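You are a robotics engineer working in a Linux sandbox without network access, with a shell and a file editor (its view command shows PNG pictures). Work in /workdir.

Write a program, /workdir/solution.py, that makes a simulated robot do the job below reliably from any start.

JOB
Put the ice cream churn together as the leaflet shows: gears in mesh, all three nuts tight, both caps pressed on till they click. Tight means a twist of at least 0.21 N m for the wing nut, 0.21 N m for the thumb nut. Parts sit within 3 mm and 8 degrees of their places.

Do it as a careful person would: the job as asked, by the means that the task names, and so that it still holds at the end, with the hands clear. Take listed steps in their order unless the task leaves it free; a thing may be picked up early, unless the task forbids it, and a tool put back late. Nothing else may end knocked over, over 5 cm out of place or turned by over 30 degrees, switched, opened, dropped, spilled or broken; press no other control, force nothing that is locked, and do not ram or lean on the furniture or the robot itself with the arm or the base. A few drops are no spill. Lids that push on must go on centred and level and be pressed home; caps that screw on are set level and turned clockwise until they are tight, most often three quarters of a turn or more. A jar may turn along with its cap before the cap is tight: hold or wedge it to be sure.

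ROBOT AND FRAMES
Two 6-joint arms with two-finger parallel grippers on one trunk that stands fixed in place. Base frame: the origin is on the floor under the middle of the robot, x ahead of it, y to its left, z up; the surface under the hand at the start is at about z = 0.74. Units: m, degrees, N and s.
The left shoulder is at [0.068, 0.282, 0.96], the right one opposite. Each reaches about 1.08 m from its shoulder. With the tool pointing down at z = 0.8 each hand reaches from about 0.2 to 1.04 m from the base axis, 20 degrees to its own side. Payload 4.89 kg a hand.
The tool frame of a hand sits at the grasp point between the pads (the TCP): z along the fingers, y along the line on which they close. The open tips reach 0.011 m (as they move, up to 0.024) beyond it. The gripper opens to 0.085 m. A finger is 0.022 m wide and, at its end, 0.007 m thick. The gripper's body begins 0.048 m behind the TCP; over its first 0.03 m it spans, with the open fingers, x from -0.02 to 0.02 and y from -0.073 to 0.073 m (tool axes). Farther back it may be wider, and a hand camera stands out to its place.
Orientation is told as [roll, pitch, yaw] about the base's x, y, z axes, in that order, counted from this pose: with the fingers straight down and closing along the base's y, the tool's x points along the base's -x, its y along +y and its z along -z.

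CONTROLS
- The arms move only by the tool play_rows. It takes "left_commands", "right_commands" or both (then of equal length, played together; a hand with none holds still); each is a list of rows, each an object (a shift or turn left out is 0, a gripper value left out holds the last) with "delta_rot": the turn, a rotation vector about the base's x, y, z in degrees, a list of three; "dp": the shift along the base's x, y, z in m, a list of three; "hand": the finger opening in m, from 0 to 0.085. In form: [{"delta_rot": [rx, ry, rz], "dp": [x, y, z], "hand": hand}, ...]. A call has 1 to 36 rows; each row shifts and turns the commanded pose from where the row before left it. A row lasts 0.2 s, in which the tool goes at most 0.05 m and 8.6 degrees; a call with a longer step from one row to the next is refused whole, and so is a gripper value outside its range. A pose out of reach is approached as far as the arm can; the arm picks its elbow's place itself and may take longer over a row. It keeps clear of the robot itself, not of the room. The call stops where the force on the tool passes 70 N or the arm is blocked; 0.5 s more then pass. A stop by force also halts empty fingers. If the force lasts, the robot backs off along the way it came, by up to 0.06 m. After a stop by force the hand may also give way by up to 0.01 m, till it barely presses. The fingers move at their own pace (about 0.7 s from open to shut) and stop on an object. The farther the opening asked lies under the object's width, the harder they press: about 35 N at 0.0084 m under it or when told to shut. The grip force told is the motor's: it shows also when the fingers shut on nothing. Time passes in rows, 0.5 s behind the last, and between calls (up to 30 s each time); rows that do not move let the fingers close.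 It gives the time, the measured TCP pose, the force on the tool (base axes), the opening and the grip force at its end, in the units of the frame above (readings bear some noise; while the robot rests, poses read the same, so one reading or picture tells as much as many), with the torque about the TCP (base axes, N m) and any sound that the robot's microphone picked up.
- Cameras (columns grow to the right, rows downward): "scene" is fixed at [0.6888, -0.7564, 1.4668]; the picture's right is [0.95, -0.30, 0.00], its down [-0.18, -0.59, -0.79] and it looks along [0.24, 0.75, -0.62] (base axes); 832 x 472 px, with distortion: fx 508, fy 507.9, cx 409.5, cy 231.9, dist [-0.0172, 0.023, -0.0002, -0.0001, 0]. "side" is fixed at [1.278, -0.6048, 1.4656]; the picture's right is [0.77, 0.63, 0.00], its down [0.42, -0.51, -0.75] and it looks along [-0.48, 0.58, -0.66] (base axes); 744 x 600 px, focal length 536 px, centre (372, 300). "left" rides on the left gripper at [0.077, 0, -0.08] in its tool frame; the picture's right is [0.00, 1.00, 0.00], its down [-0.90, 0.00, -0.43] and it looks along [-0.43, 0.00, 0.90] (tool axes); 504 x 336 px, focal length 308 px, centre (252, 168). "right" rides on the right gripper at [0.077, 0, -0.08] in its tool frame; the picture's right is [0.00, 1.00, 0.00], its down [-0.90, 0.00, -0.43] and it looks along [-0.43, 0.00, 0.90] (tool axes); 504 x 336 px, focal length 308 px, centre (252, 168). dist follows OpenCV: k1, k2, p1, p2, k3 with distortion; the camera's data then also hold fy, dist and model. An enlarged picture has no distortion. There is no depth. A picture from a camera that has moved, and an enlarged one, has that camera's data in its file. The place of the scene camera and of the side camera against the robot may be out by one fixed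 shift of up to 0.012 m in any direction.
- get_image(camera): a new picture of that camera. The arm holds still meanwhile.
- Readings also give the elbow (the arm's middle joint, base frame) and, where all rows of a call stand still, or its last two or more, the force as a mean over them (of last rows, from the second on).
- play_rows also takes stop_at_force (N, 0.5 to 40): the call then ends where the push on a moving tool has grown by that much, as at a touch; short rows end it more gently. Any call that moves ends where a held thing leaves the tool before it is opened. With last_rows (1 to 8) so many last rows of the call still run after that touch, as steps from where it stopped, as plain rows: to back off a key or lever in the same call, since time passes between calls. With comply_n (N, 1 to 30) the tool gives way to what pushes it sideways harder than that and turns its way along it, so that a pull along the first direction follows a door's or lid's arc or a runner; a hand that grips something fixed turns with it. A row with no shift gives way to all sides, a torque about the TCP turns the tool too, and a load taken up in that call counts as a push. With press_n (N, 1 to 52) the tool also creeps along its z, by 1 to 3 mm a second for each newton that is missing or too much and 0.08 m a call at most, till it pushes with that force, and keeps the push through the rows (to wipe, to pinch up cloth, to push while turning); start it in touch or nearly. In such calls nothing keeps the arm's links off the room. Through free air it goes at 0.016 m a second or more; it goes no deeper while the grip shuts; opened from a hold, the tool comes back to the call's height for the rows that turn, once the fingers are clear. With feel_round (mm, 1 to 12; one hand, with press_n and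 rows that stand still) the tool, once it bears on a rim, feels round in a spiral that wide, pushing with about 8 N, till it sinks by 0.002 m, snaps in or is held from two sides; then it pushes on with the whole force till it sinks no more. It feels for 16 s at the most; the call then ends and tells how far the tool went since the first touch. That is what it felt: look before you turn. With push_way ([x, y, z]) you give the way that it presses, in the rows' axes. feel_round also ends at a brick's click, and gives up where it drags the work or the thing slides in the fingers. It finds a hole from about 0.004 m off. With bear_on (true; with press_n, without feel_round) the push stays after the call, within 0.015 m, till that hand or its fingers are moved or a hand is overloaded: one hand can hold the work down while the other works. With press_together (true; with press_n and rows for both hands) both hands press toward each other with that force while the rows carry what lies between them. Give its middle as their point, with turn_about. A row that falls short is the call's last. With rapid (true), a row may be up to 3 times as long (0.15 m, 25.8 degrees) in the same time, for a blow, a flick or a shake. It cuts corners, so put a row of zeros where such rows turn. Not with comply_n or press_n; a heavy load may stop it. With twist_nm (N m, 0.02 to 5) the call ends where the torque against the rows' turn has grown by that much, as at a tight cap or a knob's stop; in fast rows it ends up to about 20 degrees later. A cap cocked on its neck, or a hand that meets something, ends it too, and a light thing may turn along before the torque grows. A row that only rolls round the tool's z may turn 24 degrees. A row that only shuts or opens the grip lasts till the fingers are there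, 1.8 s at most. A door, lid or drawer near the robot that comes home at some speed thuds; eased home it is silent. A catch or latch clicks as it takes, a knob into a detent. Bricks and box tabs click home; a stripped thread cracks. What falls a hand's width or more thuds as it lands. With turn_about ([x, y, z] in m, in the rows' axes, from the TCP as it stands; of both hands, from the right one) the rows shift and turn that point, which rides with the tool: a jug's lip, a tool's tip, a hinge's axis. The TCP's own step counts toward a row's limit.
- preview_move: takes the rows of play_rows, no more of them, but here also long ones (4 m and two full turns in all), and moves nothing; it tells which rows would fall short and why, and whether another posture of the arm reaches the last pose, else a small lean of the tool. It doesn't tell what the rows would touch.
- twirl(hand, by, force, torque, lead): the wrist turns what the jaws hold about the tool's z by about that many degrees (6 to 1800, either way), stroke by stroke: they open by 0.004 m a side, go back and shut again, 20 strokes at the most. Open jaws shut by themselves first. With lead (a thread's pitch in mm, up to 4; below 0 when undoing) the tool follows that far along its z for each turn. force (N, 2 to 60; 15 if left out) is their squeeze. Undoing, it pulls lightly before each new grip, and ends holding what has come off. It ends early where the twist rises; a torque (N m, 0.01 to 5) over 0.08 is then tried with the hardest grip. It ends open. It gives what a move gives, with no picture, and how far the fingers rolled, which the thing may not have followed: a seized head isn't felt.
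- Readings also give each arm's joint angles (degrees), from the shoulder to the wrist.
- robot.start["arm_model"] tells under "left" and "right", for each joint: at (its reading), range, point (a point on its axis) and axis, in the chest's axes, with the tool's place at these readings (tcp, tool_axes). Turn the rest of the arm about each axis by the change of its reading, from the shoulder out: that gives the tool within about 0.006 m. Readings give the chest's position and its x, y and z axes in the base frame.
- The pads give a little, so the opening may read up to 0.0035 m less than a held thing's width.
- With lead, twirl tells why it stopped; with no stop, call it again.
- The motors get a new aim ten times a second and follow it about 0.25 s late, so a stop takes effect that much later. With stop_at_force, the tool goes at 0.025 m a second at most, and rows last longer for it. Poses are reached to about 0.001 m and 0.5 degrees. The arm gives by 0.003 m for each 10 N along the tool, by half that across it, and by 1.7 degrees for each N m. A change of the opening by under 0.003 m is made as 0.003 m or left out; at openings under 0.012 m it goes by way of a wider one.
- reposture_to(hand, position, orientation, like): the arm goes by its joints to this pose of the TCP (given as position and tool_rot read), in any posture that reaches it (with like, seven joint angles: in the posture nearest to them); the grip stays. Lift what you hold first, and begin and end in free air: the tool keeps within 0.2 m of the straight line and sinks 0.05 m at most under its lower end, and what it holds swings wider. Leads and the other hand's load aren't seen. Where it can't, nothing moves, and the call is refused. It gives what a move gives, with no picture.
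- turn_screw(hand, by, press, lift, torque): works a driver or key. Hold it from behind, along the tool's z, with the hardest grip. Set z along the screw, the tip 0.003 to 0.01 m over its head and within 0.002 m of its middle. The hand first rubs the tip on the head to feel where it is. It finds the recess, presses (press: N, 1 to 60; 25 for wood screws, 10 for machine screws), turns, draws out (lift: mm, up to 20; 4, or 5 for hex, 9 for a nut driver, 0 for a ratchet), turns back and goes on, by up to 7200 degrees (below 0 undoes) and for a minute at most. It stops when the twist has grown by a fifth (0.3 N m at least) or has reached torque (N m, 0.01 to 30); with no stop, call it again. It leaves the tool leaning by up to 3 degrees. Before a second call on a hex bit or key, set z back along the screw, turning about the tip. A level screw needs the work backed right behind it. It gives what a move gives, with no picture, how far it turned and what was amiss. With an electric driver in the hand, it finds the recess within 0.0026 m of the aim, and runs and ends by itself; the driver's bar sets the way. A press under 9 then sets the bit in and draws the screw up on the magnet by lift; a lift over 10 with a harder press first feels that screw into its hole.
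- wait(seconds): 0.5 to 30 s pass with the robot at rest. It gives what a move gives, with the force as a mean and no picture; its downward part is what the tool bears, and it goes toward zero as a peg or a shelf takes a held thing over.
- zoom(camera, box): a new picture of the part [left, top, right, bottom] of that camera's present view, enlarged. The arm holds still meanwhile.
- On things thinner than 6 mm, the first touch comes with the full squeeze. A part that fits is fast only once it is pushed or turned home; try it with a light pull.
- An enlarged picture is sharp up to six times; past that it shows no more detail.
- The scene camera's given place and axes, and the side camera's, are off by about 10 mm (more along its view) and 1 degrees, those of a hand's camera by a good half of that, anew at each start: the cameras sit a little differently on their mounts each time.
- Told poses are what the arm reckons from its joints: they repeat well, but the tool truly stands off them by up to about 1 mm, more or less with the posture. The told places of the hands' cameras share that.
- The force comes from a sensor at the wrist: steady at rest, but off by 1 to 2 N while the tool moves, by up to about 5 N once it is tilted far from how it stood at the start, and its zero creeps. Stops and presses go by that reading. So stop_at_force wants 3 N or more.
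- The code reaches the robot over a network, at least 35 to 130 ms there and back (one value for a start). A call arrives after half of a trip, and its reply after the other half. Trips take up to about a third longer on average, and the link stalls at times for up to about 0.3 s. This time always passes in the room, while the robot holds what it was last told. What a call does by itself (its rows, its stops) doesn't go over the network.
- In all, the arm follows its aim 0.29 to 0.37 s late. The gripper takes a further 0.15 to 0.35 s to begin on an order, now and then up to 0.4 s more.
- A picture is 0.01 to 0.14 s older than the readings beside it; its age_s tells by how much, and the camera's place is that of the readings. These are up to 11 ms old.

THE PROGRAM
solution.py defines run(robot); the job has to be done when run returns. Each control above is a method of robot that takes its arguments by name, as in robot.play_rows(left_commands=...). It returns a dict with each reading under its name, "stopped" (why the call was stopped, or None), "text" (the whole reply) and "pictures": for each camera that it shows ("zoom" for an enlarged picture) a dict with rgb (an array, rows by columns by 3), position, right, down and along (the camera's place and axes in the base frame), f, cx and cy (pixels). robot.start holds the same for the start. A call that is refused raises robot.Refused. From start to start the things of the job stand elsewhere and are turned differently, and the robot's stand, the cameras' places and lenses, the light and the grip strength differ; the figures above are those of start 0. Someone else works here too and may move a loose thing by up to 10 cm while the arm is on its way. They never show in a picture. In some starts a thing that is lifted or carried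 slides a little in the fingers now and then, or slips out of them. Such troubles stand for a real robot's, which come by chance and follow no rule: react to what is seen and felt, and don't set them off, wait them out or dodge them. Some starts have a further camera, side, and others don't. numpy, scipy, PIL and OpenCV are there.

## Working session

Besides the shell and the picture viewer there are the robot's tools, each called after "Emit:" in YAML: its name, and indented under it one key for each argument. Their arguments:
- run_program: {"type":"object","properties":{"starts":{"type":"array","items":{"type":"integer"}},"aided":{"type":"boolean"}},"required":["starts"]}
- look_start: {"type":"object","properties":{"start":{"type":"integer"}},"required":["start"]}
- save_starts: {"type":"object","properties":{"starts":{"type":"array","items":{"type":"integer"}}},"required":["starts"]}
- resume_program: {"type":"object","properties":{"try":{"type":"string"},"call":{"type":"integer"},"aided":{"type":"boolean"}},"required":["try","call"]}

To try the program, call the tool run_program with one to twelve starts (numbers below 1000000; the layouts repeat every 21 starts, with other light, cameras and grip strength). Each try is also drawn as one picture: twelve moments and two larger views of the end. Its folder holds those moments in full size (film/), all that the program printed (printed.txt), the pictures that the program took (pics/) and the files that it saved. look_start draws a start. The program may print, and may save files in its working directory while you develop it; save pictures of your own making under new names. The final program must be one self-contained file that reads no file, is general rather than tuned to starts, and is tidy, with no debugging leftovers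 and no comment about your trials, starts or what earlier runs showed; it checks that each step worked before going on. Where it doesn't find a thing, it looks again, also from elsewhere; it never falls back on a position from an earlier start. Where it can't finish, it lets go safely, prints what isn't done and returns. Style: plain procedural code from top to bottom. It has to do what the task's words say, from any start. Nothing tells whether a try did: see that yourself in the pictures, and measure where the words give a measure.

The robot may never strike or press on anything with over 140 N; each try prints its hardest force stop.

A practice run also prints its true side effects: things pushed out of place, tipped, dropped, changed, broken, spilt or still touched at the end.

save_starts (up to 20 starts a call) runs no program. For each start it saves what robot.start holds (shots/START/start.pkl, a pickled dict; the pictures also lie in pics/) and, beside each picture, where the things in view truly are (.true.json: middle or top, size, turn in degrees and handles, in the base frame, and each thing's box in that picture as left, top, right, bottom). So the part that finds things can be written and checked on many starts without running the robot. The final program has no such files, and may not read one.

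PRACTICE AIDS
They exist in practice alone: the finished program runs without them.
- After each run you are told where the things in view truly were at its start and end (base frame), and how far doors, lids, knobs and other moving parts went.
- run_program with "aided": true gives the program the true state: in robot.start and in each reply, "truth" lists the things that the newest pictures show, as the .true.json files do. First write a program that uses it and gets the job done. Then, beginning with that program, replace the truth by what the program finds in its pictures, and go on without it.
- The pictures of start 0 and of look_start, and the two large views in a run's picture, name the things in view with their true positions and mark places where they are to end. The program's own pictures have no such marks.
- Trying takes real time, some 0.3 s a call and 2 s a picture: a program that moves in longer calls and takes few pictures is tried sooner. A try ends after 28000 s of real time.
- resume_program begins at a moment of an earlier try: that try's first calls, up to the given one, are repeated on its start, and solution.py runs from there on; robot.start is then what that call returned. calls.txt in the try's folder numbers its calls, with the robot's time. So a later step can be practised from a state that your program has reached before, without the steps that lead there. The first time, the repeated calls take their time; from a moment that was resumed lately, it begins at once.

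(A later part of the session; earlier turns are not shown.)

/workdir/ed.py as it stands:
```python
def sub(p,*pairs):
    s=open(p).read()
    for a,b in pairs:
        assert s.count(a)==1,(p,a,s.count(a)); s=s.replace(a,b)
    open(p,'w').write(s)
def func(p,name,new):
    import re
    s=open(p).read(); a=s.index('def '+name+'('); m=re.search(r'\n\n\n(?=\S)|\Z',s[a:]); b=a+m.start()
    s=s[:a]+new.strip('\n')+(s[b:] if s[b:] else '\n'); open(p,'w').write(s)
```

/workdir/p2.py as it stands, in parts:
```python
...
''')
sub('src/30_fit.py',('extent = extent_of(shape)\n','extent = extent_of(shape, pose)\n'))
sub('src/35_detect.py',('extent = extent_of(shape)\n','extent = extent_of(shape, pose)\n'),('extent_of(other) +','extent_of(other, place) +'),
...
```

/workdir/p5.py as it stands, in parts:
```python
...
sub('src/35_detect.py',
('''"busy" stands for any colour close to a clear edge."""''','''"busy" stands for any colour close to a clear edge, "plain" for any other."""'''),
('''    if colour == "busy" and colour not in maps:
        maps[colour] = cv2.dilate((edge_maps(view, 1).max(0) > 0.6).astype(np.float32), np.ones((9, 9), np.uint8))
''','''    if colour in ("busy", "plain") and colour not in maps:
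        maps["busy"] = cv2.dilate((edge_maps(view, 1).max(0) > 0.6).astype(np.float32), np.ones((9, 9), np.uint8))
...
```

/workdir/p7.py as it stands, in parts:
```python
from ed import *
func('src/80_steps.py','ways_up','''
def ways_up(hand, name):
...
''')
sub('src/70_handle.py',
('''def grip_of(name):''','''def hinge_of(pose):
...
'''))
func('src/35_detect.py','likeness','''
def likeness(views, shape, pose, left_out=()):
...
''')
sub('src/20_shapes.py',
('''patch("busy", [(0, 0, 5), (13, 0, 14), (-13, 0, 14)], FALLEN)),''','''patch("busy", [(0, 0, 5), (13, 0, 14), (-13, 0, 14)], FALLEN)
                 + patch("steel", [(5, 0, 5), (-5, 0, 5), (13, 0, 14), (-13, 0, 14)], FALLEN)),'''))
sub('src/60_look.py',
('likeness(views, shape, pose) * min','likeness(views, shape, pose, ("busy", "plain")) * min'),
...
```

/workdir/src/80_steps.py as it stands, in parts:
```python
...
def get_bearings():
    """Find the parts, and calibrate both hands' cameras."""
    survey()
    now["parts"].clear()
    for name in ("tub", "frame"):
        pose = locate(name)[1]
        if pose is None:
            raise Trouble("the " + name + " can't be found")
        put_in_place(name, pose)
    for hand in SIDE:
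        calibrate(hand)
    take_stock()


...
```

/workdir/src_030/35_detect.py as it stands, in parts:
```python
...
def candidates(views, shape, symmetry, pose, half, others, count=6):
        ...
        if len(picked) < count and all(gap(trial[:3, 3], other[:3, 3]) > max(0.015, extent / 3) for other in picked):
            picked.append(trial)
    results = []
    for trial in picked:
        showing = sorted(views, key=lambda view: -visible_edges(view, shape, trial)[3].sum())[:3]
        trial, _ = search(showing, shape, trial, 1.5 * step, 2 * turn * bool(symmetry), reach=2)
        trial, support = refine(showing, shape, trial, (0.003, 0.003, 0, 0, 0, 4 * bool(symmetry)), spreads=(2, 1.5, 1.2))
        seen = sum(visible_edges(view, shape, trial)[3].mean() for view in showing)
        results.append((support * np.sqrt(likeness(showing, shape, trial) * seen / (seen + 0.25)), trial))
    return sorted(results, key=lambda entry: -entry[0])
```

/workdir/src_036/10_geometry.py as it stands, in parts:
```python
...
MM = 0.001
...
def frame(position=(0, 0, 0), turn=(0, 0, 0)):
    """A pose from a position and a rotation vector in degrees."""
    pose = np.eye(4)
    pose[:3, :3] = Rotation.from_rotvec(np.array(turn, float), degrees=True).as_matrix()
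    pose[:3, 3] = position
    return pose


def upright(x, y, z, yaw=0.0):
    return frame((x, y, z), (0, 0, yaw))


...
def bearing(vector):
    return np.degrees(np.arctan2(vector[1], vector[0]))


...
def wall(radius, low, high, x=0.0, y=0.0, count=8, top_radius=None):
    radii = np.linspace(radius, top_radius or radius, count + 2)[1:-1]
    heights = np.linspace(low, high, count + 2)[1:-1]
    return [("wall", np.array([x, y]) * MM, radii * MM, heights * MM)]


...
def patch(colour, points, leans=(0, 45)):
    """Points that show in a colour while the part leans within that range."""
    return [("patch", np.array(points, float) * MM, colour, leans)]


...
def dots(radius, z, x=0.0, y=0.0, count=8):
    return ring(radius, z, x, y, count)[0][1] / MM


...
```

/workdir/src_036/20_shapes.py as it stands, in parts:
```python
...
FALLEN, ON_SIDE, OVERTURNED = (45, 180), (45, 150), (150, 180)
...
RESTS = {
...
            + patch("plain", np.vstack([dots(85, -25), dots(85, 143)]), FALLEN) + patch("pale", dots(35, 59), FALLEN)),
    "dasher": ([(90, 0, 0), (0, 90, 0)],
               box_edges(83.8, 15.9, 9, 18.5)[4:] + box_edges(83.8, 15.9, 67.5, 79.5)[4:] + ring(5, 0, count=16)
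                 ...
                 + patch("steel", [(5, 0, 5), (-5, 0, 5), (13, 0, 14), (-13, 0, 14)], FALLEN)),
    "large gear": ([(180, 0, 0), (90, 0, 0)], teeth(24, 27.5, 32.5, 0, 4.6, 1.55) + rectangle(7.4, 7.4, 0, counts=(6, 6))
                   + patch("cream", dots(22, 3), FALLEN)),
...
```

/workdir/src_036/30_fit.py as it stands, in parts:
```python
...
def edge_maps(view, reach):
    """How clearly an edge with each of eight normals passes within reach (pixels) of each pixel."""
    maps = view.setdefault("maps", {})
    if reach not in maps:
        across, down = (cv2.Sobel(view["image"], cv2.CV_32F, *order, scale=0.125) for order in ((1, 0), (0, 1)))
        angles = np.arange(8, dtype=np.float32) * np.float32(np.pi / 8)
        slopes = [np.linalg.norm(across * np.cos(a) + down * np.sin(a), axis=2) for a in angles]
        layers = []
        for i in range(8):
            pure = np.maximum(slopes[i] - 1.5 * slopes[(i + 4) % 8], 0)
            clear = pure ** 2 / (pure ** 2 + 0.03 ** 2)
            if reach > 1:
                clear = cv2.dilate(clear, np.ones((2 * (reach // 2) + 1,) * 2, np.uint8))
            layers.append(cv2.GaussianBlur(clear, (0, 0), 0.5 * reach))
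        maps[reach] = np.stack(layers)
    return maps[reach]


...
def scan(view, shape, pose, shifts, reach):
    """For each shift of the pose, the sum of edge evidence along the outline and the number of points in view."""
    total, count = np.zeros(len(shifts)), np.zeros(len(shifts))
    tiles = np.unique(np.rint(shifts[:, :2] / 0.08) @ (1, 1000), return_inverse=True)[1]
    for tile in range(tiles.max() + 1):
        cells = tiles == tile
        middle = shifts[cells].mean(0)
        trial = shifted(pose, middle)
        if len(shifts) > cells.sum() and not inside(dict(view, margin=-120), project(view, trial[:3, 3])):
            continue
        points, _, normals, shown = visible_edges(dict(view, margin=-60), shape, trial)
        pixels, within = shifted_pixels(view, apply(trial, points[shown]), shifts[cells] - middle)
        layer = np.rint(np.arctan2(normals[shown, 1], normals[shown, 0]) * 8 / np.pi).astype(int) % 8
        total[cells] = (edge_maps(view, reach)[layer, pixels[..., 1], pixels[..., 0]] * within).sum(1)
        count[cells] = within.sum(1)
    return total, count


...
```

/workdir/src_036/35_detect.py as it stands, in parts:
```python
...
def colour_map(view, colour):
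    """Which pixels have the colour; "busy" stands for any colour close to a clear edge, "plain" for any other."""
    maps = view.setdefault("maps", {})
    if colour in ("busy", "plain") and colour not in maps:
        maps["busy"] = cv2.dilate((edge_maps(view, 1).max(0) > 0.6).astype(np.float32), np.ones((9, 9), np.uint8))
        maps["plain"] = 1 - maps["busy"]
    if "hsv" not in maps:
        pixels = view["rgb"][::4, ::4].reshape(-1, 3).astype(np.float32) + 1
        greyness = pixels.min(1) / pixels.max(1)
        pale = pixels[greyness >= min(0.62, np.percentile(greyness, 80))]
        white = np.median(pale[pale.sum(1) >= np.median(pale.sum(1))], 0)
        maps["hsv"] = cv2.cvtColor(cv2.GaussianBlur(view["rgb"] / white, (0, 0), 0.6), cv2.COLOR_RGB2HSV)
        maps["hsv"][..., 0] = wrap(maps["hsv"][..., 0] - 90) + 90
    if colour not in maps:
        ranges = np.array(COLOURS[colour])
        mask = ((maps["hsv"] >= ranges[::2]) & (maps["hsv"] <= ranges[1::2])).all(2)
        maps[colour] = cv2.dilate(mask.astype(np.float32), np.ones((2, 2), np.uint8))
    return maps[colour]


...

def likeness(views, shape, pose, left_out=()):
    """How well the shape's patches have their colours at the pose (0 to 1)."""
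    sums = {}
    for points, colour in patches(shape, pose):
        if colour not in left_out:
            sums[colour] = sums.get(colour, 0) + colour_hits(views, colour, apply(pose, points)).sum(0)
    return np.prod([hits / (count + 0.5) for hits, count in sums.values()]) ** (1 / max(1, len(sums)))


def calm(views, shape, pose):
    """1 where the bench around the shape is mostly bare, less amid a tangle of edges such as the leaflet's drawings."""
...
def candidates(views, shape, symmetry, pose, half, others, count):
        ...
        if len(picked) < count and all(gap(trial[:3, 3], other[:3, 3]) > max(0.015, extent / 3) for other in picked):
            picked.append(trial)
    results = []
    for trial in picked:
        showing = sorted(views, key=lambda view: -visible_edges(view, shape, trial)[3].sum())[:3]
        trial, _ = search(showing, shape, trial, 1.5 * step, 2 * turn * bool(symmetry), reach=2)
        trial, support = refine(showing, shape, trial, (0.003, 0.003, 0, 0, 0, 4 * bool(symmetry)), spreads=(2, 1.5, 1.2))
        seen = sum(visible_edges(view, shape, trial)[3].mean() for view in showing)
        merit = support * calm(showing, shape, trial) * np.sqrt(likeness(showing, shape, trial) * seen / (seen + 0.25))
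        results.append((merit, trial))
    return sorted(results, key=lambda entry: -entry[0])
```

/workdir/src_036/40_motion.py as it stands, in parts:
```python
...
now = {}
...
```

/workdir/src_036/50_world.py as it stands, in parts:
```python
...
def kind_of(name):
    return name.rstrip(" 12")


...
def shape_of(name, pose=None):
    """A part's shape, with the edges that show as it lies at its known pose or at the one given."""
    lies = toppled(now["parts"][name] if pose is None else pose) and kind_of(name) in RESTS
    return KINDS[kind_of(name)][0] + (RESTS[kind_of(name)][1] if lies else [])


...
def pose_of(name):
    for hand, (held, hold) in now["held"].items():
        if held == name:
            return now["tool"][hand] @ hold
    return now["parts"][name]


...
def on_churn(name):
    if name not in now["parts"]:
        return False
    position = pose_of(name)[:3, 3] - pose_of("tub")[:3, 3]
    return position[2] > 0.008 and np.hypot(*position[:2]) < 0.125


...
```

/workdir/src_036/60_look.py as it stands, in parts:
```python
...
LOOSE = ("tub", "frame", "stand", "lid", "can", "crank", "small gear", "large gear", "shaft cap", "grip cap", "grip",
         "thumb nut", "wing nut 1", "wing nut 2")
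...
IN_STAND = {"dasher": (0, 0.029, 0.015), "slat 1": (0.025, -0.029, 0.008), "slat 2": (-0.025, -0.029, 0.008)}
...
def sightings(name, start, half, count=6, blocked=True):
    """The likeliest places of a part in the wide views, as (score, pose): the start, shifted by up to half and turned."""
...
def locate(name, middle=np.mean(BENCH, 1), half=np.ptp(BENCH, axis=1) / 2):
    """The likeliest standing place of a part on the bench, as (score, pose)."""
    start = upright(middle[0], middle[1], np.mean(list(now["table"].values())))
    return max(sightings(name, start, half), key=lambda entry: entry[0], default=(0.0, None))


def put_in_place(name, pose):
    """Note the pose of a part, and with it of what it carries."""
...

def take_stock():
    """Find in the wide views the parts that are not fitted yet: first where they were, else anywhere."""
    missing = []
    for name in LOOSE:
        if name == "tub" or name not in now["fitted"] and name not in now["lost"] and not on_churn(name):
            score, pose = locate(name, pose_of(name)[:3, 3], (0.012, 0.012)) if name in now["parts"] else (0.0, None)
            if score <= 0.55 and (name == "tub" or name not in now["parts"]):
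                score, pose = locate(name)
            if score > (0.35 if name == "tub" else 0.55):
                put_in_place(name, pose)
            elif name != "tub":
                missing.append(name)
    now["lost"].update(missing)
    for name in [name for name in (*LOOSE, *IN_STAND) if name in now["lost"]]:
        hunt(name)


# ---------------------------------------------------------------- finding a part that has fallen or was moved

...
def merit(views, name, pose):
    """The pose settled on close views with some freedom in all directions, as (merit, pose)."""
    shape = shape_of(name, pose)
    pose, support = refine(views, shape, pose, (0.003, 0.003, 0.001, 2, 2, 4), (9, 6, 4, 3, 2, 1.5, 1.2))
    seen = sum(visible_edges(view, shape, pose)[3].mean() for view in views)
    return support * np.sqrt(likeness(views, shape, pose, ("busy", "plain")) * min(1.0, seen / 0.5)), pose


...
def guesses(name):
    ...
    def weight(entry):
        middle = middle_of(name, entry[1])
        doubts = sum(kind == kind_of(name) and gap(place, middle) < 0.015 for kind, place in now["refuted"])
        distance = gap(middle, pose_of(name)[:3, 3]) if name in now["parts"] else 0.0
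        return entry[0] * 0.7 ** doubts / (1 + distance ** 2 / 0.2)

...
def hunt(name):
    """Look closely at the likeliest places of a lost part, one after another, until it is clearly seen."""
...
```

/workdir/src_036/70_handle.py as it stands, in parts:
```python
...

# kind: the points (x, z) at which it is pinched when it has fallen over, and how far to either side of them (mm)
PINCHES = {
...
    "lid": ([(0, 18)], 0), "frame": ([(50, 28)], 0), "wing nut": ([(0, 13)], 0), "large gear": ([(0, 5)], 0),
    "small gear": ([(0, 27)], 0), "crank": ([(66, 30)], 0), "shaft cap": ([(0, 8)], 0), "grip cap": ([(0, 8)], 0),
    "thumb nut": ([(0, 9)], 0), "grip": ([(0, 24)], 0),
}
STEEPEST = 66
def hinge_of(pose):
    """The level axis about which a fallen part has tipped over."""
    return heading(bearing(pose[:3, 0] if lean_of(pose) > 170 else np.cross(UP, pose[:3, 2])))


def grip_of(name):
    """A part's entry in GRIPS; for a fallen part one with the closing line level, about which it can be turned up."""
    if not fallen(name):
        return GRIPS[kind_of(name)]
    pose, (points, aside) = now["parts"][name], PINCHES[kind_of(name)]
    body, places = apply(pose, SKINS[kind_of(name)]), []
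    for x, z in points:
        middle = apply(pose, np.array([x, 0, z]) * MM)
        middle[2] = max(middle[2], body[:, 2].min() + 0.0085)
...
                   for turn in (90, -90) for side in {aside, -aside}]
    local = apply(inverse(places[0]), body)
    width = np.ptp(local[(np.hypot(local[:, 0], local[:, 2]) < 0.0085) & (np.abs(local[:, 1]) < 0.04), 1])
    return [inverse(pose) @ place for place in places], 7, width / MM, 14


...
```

```bash
cd /workdir; ls runs | tail -12; df -h /workdir /tmp | cat; free -g; nproc; du -sh runs; ls runs/036_start12 2>/dev/null; grep -v "settle\|slide \|TRUTH\|truth\|spot" runs/036_start5/log.txt | cut -c1-175 | tail -60
```

```text
033_start16
034_start13
035_start15
036_start1
036_start12
036_start14
036_start17
036_start18
036_start19
036_start2
036_start3
036_start5
Filesystem      Size  Used Avail Use% Mounted on
/dev/vda        252G  4.9G   77G   6% /
/dev/vda        252G  4.9G   77G   6% /
               total        used        free      shared  buff/cache   available
Mem:               3           0           3           0           0           3
Swap:              0           0           0
2
3.2G	runs
log.txt
pics
printed.txt
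solution.py
  #37 play_ {'stop_at_force': 4} l 61.0 [0.7051, 0.1823, 0.7738] [0.0, 0.0, 0.1] F [-0.9, -0.9, 1.8] T [0.15, -0.12, -0.02] op 0.0 31.9 the force
  calib left [-8.8  1.3 -5.3] yaw -0.6 lean [-0.4 -0. ] table 740.15 seen 740.38
  #57 play_ {'stop_at_force': 4} r 97.5 [0.7038, 0.0122, 0.7739] [0.1, 0.4, -0.1] F [-0.2, 0.0, 1.9] T [-0.01, -0.04, 0.0] op 0.0 31.5 the force
  calib right [ 1.3 -1.5  3. ] yaw 0.1 lean [-0.8  0.2] table 740.25 seen 740.63
  guesses can [(947, 226, 799, 0), (1050, -427, 788, 90), (1076, -453, 788, 90), (1057, -368, 788, 90), (1060, -313, 788, 90)] 286s
  #64 lie can 0.82 [946. 226. 799.] lean 0 from [947. 226. 799.] 0 8s
  guesses small gear [(938, -264, 769, 0), (918, -280, 769, 0), (922, -239, 769, 0)] 39s
  #70 lie small gear 0.85 [ 937. -264.  768.] lean 0 from [ 938. -264.  769.] 0 14s
CHECK found call 70 t 168.3 real 813
  #85 took frame right tilt 0 roll -60 op 0.04 N 41.9
  #87 play_ {'stop_at_force': 4} r 206.2 [0.6609, -0.3264, 0.7642] [0.1, 0.2, -90.0] F [-0.2, 0.1, -1.6] T [-0.06, -0.09, 0.02] op 0.04 42.1 the force
  #103 took thumb nut right tilt 0 roll 4 op 0.0269 N 41.7
  #105 play_ {'stop_at_force': 4} r 234.8 [0.7598, -0.1997, 0.7675] [0.0, 0.4, 0.4] F [-0.4, 0.2, 2.3] T [0.0, -0.09, 0.02] op 0.0269 42.2 the force
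  #148 took can left tilt 0 roll -1 op 0.0045 N 38.8
  #153 play_ {'stop_at_force': 4} l 466.1 [0.7431, 0.0504, 0.8728] [-0.2, 0.0, -29.5] F [-1.1, -0.7, -0.7] T [0.19, -0.22, -0.01] op 0.0045 39.2 the force
  pecked can [-0.1 -0.6 -0.3] yaw 0.1 lean [-0.1 -0. ] calls 3
  fitted can [ 0.1 -0.1 12.5] yaw 60.1 lean [0. 0.]
CHECK can call 161 t 592.0 real 5896
  #180 took dasher left tilt 0 roll 25 op 0.0099 N 42.5
  #186 play_ {'stop_at_force': 4} l 633.3 [0.7219, 0.0105, 0.8926] [-0.1, 0.2, -0.3] F [-0.9, -1.5, 2.3] T [0.18, -0.2, 0.0] op 0.0099 41.7 the force
  pecked dasher [0.4 0.2 0.5] yaw -0.3 lean [-0.1 -0.3] calls 4
  fitted dasher [ 0.6 -0.4 17.1] yaw -0.5 lean [0. 0.]
CHECK dasher call 194 t 645.5 real 5936
  #214 took slat 1 left tilt 0 roll -66 op 0.0061 N 40.3
  #219 play_ {'stop_at_force': 4} l 690.3 [0.7221, -0.0159, 0.8675] [-0.3, -0.2, -90.1] F [-1.3, -2.1, 2.1] T [0.26, -0.23, 0.0] op 0.0061 40.1 the force
  pecked slat 1 [ 0.1 -0.5  0.6] yaw -0.1 lean [-0.1 -0.1] calls 4
  fitted slat 1 [31.5 -0.9 29.7] yaw -179.9 lean [0. 0.]
CHECK slat 1 call 227 t 703.7 real 5979
  #247 took slat 2 left tilt 0 roll -63 op 0.0061 N 40.0
  #251 play_ {'stop_at_force': 4} l 744.6 [0.7214, 0.0378, 0.8676] [-0.3, -0.3, -90.1] F [-0.8, -0.9, 2.3] T [0.15, -0.13, -0.01] op 0.0061 40.3 the force
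  pecked slat 2 [-0.1  0.2 -0.1] yaw 0.2 lean [-0.  -0.1] calls 3
  fitted slat 2 [-31.6  -0.6  29.2] yaw 179.5 lean [0. 0.]
CHECK slat 2 call 259 t 755.9 real 6018
  #279 took lid left tilt 0 roll -3 op 0.028 N 41.8
  SLID lid [-1.2 -0.1 -3.7] yaw 0.0 lean [-0.   0.2]
  #285 play_ {'stop_at_force': 4} l 795.1 [0.7225, 0.0103, 0.904] [0.0, -0.5, -14.9] F [-0.9, -1.3, -2.6] T [0.18, -0.19, 0.01] op 0.0275 42.0 the force
  pecked lid [0.  0.1 0.4] yaw -0.1 lean [-0.1  0. ] calls 4
  fitted lid [  0.6  -0.7 124.9] yaw 74.9 lean [0. 0.]
CHECK lid call 293 t 807.5 real 6060
  #318 took frame right tilt 0 roll 86 op 0.04 N 41.4
  #319 play_ {} r 856.2 [0.6703, -0.276, 0.809] [0.1, -0.2, -34.4] F [-0.3, 0.4, -0.1] T [-0.07, -0.05, -0.01] op 0.0 28.1 the held thing left the tool; the commanded pose is 
Trouble: the right hand was stopped on its way: stopped in row 9 (right hand): the held thing left the tool; the commanded pose is now the measured one
Trouble: the frame has slipped out of the fingers
  guesses frame [(667, -296, 761, 0), (639, -254, 761, 0), (611, -213, 761, 0), (699, -344, 761, 0), (719, -333, 760, 90)] 23s
  #349 lie frame 0.78 [ 667. -296.  761.] lean 0 from [ 667. -296.  761.] 0 15s
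  guesses small gear [(937, -264, 769, 0), (904, -258, 769, 0), (921, -240, 769, 0)] 22s
  #355 lie small gear 0.86 [ 937. -264.  768.] lean 0 from [ 937. -264.  769.] 0 5s
  guesses thumb nut [(761, -200, 748, 0), (848, -179, 748, 0), (865, -284, 748, 180), (661, 27, 888, 92), (645, 13, 888, 92)] 40s
  #361 lie thumb nut 0.72 [ 760. -199.  747.] lean 0 from [ 761. -200.  748.] 0 2s
  #388 took frame right tilt 0 roll 56 op 0.04 N 42.1
  #394 play_ {'stop_at_force': 4} r 1065.5 [0.722, 0.0113, 0.9144] [0.2, -0.1, 89.5] F [0.3, 0.2, -1.7] T [-0.02, 0.0, -0.03] op 0.04 41.3 the force
  pecked frame [0.6 0.9 0.1] yaw 0.2 lean [-0.  -0.2] calls 4
  fitted frame [ -0.4   0.  150.1] yaw 0.1 lean [0. 0.]
CHECK frame call 402 t 1078.6 real 6357
  #423 took wing nut 1 left tilt 0 roll -86 op 0.016 N 41.8
  #428 play_ {'stop_at_force': 4} l 1122.2 [0.7221, 0.1204, 0.9372] [0.1, -0.1, -15.1] F [-1.9, -1.3, 0.7] T [0.2, -0.19, 0.0] op 0.016 42.4 the force
  #430 play_ {'stop_at_force': 4} l 1124.7 [0.7216, 0.1205, 0.9327] [0.1, -0.1, -15.1] F [-0.2, -1.7, 1.9] T [0.23, -0.09, 0.02] op 0.016 42.4 the force
  pecked wing nut 1 [-0.1  0.1 -0.1] yaw 0.1 lean [ 0.1 -0.1] calls 5
  #488 play_ {'twist_nm': 0.16} l 1247.2 [0.7212, 0.121, 0.9271] [-0.3, 0.0, -15.1] F [-0.6, -0.8, 0.6] T [0.27, -0.13, -0.13] op 0.016 41.5 the torque grew by the amount aske
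  twists [0.04 0.03 0.05 0.1 ] idle -0.002
```

```bash
cd /workdir && for s in 1 2 3 12 14 17 18 19; do echo "== $s"; grep "spot" runs/036_start$s/log.txt | awk '{ $1=""; print }' | awk -F'[' '{print $1}' | tr -d '\n' | sed 's/  */ /g' | cut -c1-700; echo; grep "guesses\| lie \|Troub" runs/036_start$s/log.txt | cut -c1-165 | head -12; done
```

```text
== 1
 tub 0 0.3 frame 0 0.38 tub 2 0.55 frame 2 0.75 stand 0 0.62 lid 0 0.66 can 0 0.43 crank 0 0.72 small gear 0 0.43 large gear 0 0.72 shaft cap 0 0.65 grip cap 0 0.74 grip 0 0.64 thumb nut 0 0.62 wing nut 1 0 0.68 wing nut 2 0 0.62 tub 2 0.73 frame 2 0.74 stand 2 0.59 lid 2 0.63 crank 2 0.81 small gear 2 0.81 large gear 2 0.66 shaft cap 2 0.74 grip cap 2 0.73 grip 2 0.57 thumb nut 2 0.59 wing nut 1 2 0.7 wing nut 2 2 0.64 

  guesses can [(1054, -409, 788, 90), (1085, -174, 788, 90), (926, 257, 799, 0), (1059, -370, 788, 90), (1108, -411, 788, 90)] 281s
  #65 lie can 0.37 [1084. -435.  787.] lean 92 from [1054. -409.  788.] 90 18s
  #71 lie can 0.63 [1093. -166.  780.] lean 90 from [1085. -174.  788.] 90 13s
  guesses small gear [(945, -282, 769, 0), (916, -281, 769, 0)] 28s
  #77 lie small gear 0.84 [ 946. -282.  768.] lean 0 from [ 945. -282.  769.] 0 13s
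Trouble: there is no room to take the can
  guesses can [(1087, -170, 788, 90), (1091, -129, 788, 90), (1070, -302, 788, 90), (1083, -428, 788, 90), (1072, -252, 788, 90)] 122s
== 2
 tub 0 0.42 frame 0 0.44 tub 2 0.68 frame 2 0.74 stand 0 0.77 lid 0 0.72 can 0 0.53 crank 0 0.77 small gear 0 0.5 large gear 0 0.83 shaft cap 0 0.71 grip cap 0 0.72 grip 0 0.56 thumb nut 0 0.66 wing nut 1 0 0.78 wing nut 2 0 0.62 

  guesses can [(953, 239, 800, 0), (1073, -406, 789, 90), (1066, -294, 789, 90), (1063, -246, 789, 90), (1075, -440, 789, 90)] 293s
  #66 lie can 0.83 [952. 239. 800.] lean 0 from [953. 239. 800.] 0 15s
  guesses small gear [(957, -319, 769, 0), (932, -317, 769, 0)] 32s
  #72 lie small gear 0.79 [ 958. -318.  769.] lean 0 from [ 957. -319.  769.] 0 16s
== 3
 tub 0 0.57 frame 0 0.61 tub 0 0.43 frame 0 0.62 tub 2 0.6 frame 2 0.75 stand 0 0.73 lid 0 0.73 can 0 0.32 crank 0 0.76 small gear 0 0.42 large gear 0 0.57 shaft cap 0 0.55 grip cap 0 0.47 grip 0 0.56 thumb nut 0 0.42 wing nut 1 0 0.72 wing nut 2 0 0.46 

Trouble: the frame can't be felt where it should be
  guesses can [(1069, -397, 788, 90), (1085, -294, 788, 90), (1093, -245, 788, 90), (1038, 151, 799, 0), (1072, -309, 788, 90)] 212s
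  #100 lie can 0.42 [1068. -432.  781.] lean 99 from [1069. -397.  788.] 90 11s
  #106 lie can 0.51 [1093. -305.  778.] lean 91 from [1085. -294.  788.] 90 3s
  #112 lie can 0.68 [1099. -246.  782.] lean 90 from [1093. -245.  788.] 90 7s
  guesses small gear [(960, -267, 762, 104), (937, -252, 768, 0)] 32s
  #118 lie small gear 0.79 [ 959. -257.  768.] lean 0 from [ 960. -267.  762.] 104 15s
  guesses grip cap [(764, -259, 749, 90), (948, -242, 747, 0), (961, -267, 749, 90), (1048, -536, 747, 180), (980, -265, 747, 0)] 16s
  #124 lie grip cap 0.80 [ 765. -259.  747.] lean 0 from [ 764. -259.  749.] 90 6s
  guesses thumb nut [(771, -162, 747, 0), (1076, -552, 747, 0), (672, -153, 747, 180), (1094, -568, 747, 0), (1142, -379, 747, 0)] 70s
  #130 lie thumb nut 0.54 [ 771. -162.  747.] lean 0 from [ 771. -162.  747.] 0 24s
  #136 lie thumb nut 0.23 [1055. -522.  754.] lean 47 from [1076. -552.  747.] 0 698s
== 12
 tub 0 0.4 frame 0 0.5 tub 2 0.63 frame 2 0.63 stand 0 0.75 lid 0 0.7 can 0 0.48 crank 0 0.61 small gear 0 0.34 large gear 0 0.52 shaft cap 0 0.58 grip cap 0 0.58 grip 0 0.37 thumb nut 0 0.46 wing nut 1 0 0.81 wing nut 2 0 0.72 

  guesses can [(980, 206, 799, 0), (1083, -417, 788, 90), (1100, -488, 788, 90), (964, -218, 788, 90), (1050, -281, 788, 90)] 266s
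  #67 lie can 0.77 [980. 206. 799.] lean 0 from [980. 206. 799.] 0 19s
  guesses small gear [(949, -270, 768, 0), (927, -287, 768, 0), (927, -247, 768, 0)] 14s
  #73 lie small gear 0.67 [ 949. -270.  770.] lean 0 from [ 949. -270.  768.] 0 18s
  guesses large gear [(946, -190, 749, 0), (942, 452, 772, 90), (902, 432, 772, 90), (924, 445, 772, 90), (930, -205, 772, 90)] 221s
  #79 lie large gear 0.92 [ 946. -190.  751.] lean 0 from [ 946. -190.  749.] 0 4868s
  guesses grip [(948, -328, 758, 180), (1084, -354, 752, 90), (1123, -356, 758, 0), (1082, -327, 758, 0), (1091, -490, 758, 180)] 18s
== 14
 tub 0 0.35 frame 0 0.44 tub 2 0.62 frame 2 0.62 stand 0 0.74 lid 0 0.75 can 0 0.47 crank 0 0.78 small gear 0 0.44 large gear 0 0.49 shaft cap 0 0.58 grip cap 0 0.6 grip 0 0.48 thumb nut 0 0.65 wing nut 1 0 0.79 wing nut 2 0 0.68 

  guesses can [(1083, -424, 788, 90), (920, 226, 799, 0), (1087, -275, 788, 90), (1088, -230, 788, 90), (1119, -202, 799, 0)] 270s
  #66 lie can 0.44 [1090. -426.  786.] lean 90 from [1083. -424.  788.] 90 16s
  #72 lie can 0.84 [919. 227. 799.] lean 0 from [920. 226. 799.] 0 11s
  guesses small gear [(934, -262, 768, 0), (912, -254, 768, 0), (911, -277, 768, 0)] 31s
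  #78 lie small gear 0.79 [ 933. -262.  768.] lean 0 from [ 934. -262.  768.] 0 37s
  guesses large gear [(591, -530, 772, 90), (591, -374, 772, 90), (591, -326, 772, 90), (1063, -88, 749, 0), (879, 471, 772, 90)] 5042s
== 17
 tub 0 0.4 frame 0 0.59 tub 2 0.62 frame 2 0.78 stand 0 0.77 lid 0 0.71 can 0 0.51 crank 0 0.83 small gear 0 0.44 large gear 0 0.61 shaft cap 0 0.59 grip cap 0 0.64 grip 0 0.47 thumb nut 0 0.7 wing nut 1 0 0.83 wing nut 2 0 0.81 

  guesses can [(1102, -443, 788, 90), (947, 215, 799, 0), (1105, -399, 788, 90), (1114, -278, 788, 90), (1110, -332, 788, 90)] 285s
  #66 lie can 0.43 [1111. -443.  781.] lean 92 from [1102. -443.  788.] 90 17s
  #72 lie can 0.82 [947. 215. 799.] lean 0 from [947. 215. 799.] 0 14s
  guesses small gear [(963, -311, 769, 0), (940, -309, 769, 0)] 30s
  #78 lie small gear 0.79 [ 963. -310.  769.] lean 0 from [ 963. -311.  769.] 0 30s
  guesses grip [(906, -335, 758, 180), (1135, -260, 752, 90), (1113, -271, 758, 180), (1135, -442, 758, 180)] 129s
  #84 lie grip 0.76 [ 906. -335.  759.] lean 0 from [ 906. -335.  758.] 180 4853s
== 18
 tub 0 0.52 frame 0 0.51 tub 2 0.62 frame 2 0.78 stand 0 0.7 lid 0 0.55 can 0 0.5 crank 0 0.77 small gear 0 0.45 large gear 0 0.63 shaft cap 0 0.53 grip cap 0 0.52 grip 0 0.52 thumb nut 0 0.59 wing nut 1 0 0.75 wing nut 2 0 0.59 

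  guesses lid [(758, 247, 752, 0), (1085, -525, 752, 0), (1128, -318, 752, 0), (1073, -216, 752, 0)] 14s
  #65 lie lid 0.83 [757. 247. 752.] lean 0 from [758. 247. 752.] 0 6s
  guesses can [(955, 248, 799, 0), (1060, -464, 788, 90), (1054, -383, 788, 90), (1047, -290, 788, 90), (1068, -238, 799, 0)] 277s
  #71 lie can 0.78 [955. 248. 798.] lean 0 from [955. 248. 799.] 0 16s
  guesses small gear [(940, -282, 768, 0), (913, -279, 768, 0)] 32s
  #77 lie small gear 0.80 [ 941. -281.  768.] lean 0 from [ 940. -282.  768.] 0 16s
  guesses shaft cap [(746, -269, 749, 90), (1097, -498, 747, 180), (1099, -521, 749, 90), (1146, -325, 747, 180)] 6s
  #83 lie shaft cap 0.86 [ 747. -269.  748.] lean 0 from [ 746. -269.  749.] 90 12s
  guesses grip cap [(841, -328, 747, 0), (944, -269, 749, 90), (927, -291, 747, 0), (1125, -338, 747, 180), (1147, -326, 747, 180)] 48s
  #89 lie grip cap 0.89 [ 841. -328.  748.] lean 0 from [ 841. -328.  747.] 0 24s
  guesses grip [(840, -378, 758, 180), (1064, -333, 752, 90), (1091, -333, 752, 90), (1031, -309, 758, 180), (1099, -501, 758, 180)] 4950s
== 19
 tub 0 0.37 frame 0 0.48 tub 2 0.73 frame 2 0.75 stand 0 0.75 lid 0 0.79 can 0 0.45 crank 0 0.7 small gear 0 0.5 large gear 0 0.72 shaft cap 0 0.59 grip cap 0 0.57 grip 0 0.56 thumb nut 0 0.6 wing nut 1 0 0.8 wing nut 2 0 0.78 

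  guesses can [(1041, -225, 788, 90), (1037, -401, 788, 90), (1037, -424, 788, 90), (977, 242, 799, 0), (1041, -276, 788, 90)] 308s
  #65 lie can 0.53 [1056. -237.  773.] lean 92 from [1041. -225.  788.] 90 16s
  #71 lie can 0.43 [1051. -389.  786.] lean 91 from [1037. -401.  788.] 90 15s
  #77 lie can 0.44 [1051. -407.  786.] lean 91 from [1037. -424.  788.] 90 13s
  #83 lie can 0.82 [977. 242. 799.] lean 0 from [977. 242. 799.] 0 12s
  guesses small gear [(898, -262, 768, 0), (892, -240, 768, 0), (872, -256, 768, 0)] 40s
  #89 lie small gear 0.86 [ 898. -262.  768.] lean 0 from [ 898. -262.  768.] 0 25s
```

```bash
cd /workdir && cat > p8.py <<'E'
from ed import *
sub('src/20_shapes.py',
('''    "can": ([(90, 0, 0)], wall(48, 0, 118, count=36) + patch("busy", np.vstack([dots(48, 0), dots(48, 118)]), FALLEN)
            + patch("plain", np.vstack([dots(85, -25), dots(85, 143)]), FALLEN) + patch("pale", dots(35, 59), FALLEN)),
''',''),
('"large gear": ([(180, 0, 0), (90, 0, 0)],','"large gear": ([(180, 0, 0)],'))
sub('src/35_detect.py',
('''"busy" stands for any colour close to a clear edge, "plain" for any other."""''','''"busy" stands for any colour close to a clear edge."""'''),
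('''    if colour in ("busy", "plain") and colour not in maps:
        maps["busy"] = cv2.dilate((edge_maps(view, 1).max(0) > 0.6).astype(np.float32), np.ones((9, 9), np.uint8))
        maps["plain"] = 1 - maps["busy"]
''','''    if colour == "busy" and colour not in maps:
        maps[colour] = cv2.dilate((edge_maps(view, 1).max(0) > 153).astype(np.uint8), np.ones((9, 9), np.uint8))
'''),
('cv2.dilate(mask.astype(np.float32), np.ones((2, 2), np.uint8))','cv2.dilate(mask.astype(np.uint8), np.ones((2, 2), np.uint8))'),
('merit = support * calm(showing, shape, trial) * np.sqrt(likeness(showing, shape, trial) * seen / (seen + 0.25))\n        results.append((merit, trial))',
 'results.append((support * np.sqrt(likeness(showing, shape, trial) * seen / (seen + 0.25)), trial))'),
('def likeness(views, shape, pose, left_out=()):','def likeness(views, shape, pose, left_out=None):'),('if colour not in left_out:','if colour != left_out:'))
sub('src/30_fit.py',
('"""How clearly an edge with each of eight normals passes within reach (pixels) of each pixel."""','"""How clearly (0 to 255) an edge with each of eight normals passes within reach (pixels) of each pixel."""'),
('maps[reach] = np.stack(layers)','maps[reach] = np.rint(255 * np.stack(layers)).astype(np.uint8)'),
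('pixels[..., 0]] * within).sum(1)\n','pixels[..., 0]] * within).sum(1) / 255\n'))
sub('src/60_look.py',
('("busy", "plain"))','"busy")'),
('''    return max(sightings(name, start, half), key=lambda entry: entry[0], default=(0.0, None))''',
'''    return max(sightings(name, start, half), default=(0.0, None),
               key=lambda entry: entry[0] * calm(now["views"], shape_of(name, start), entry[1]))'''),
('''        return entry[0] * 0.7 ** doubts / (1''','''        return entry[0] * calm(now["views"], shape_of(name, entry[1]), entry[1]) * 0.7 ** doubts / (1'''))
func('src/60_look.py','take_stock','''
def take_stock():
    """Find in the wide views the tub and the loose parts: first where they were, else anywhere."""
    missing = []
    for name in LOOSE:
        if name == "tub" or name not in now["fitted"] and name not in now["lost"] and not on_churn(name):
            known = name in now["parts"]
            score, pose = locate(name, pose_of(name)[:3, 3], (0.012, 0.012)) if known else locate(name)
            if name == "tub" and score < 0.5:
                put_in_place(name, max([(score, pose_of(name)), locate(name)], key=lambda entry: entry[0])[1])
            elif score >= (0.5 if known else 0.42):
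                put_in_place(name, pose)
            else:
                missing.append(name)
    now["lost"].update(missing)
    for name in [name for name in (*LOOSE, *IN_STAND) if name in now["lost"]]:
        hunt(name)
''')
sub('src/70_handle.py',('''    "can": ([(0, 107)], 46.5), "dasher": ([(0, 95)], 0), "slat": ([(0, 76), (0, 62), (0, 48)], 0),
    "lid": ([(0, 18)], 0), "frame": ([(50, 28)], 0), "wing nut": ([(0, 13)], 0), "large gear": ([(0, 5)], 0),
    "small gear": ([(0, 27)], 0), "crank": ([(66, 30)], 0), "shaft cap": ([(0, 8)], 0), "grip cap": ([(0, 8)], 0),
    "thumb nut": ([(0, 9)], 0), "grip": ([(0, 24)], 0),
''','''    "can": [(0, 107)], "dasher": [(0, 95)], "slat": [(0, 76), (0, 62), (0, 48)], "lid": [(0, 18)], "frame": [(50, 28)],
    "wing nut": [(0, 13)], "large gear": [(0, 5)], "small gear": [(0, 27)], "crank": [(66, 30)],
    "shaft cap": [(0, 8)], "grip cap": [(0, 8)], "thumb nut": [(0, 9)], "grip": [(0, 24)],
'''),
('# kind: the points (x, z) at which it is pinched when it has fallen over, and how far to either side of them (mm)','# kind: the points (x and z, mm) at which it is pinched when it has fallen over'),
('''    pose, (points, aside) = now["parts"][name], PINCHES[kind_of(name)]
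''','''    pose = now["parts"][name]
'''),('for x, z in points:','for x, z in PINCHES[kind_of(name)]:'),
('''        places += [upright(*middle, bearing(hinge_of(pose)) + turn) @ frame((0, side * MM, 0))
                   for turn in (90, -90) for side in {aside, -aside}]
''','''        places += [upright(*middle, bearing(hinge_of(pose)) + turn) for turn in (90, -90)]
'''),(' & (np.abs(local[:, 1]) < 0.04), 1]',', 1]'),
('local[(np.hypot(local[:, 0], local[:, 2]) < 0.0085), 1]','local[np.hypot(local[:, 0], local[:, 2]) < 0.0085, 1]'))
sub('src/80_steps.py',('''    if "stroke"''','') ) if False else None
E
python3 p8.py; ls runs/036_start1/pics | head -5; ls runs/036_start1/ runs/036_start17; cat runs/036_start1/pics/*1_left.json | head -30
```

```text
000_left.json
000_left.png
000_right.json
000_right.png
000_scene.json
runs/036_start1/:
log.txt
pics
printed.txt
solution.py
state_found.pkl

runs/036_start17:
log.txt
pics
printed.txt
solution.py
state_found.pkl
{"position": [0.7094, 0.379, 1.0826], "right": [-0.0025, 1.0, -0.0031], "down": [0.7943, 0.0039, 0.6075], "along": [0.6075, -0.0009, -0.7943], "f": 308.5, "cx": 252.0, "cy": 168.0, "age_s": 0.089}{"position": [0.6311, 0.3845, 1.1009], "right": [-0.2028, 0.9793, -0.0002], "down": [0.8837, 0.1831, 0.4309], "along": [0.422, 0.0872, -0.9024], "f": 308.5, "cx": 252.0, "cy": 168.0, "age_s": 0.092}
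```

```bash
cd /workdir; ls; wc -l src/*
```

```text
X0.pkl
XS.pkl
__pycache__
a.txt
cal0.py
cal1.py
col.py
dbg.py
dev.py
e.py
ed.py
exp.py
geo0.pkl
geo1.pkl
m3.py
m4.py
m5.py
meas1.py
meas2.py
mk.sh
mon.txt
mont.py
p1.py
p2.py
p3.py
p4.py
p5.py
p6.py
p7.py
p8.py
pics
runs
see.py
shots
solution.py
src
src_028
src_030
src_036
src_old
start0
summ.py
summ2.py
summ3.py
t1.py
t10.py
t11.py
t12.py
t13.py
t13b.py
t14.py
t15.py
t16.py
t17.py
t2.py
t3.py
t4.py
t5.py
t6.py
t7.py
t8.py
t9.py
v
xl.py
xlib.py
  247 src/10_geometry.py
  164 src/20_shapes.py
  200 src/30_fit.py
  127 src/35_detect.py
  175 src/40_motion.py
  184 src/50_world.py
  336 src/60_look.py
  283 src/70_handle.py
  375 src/80_steps.py
 2091 total
```

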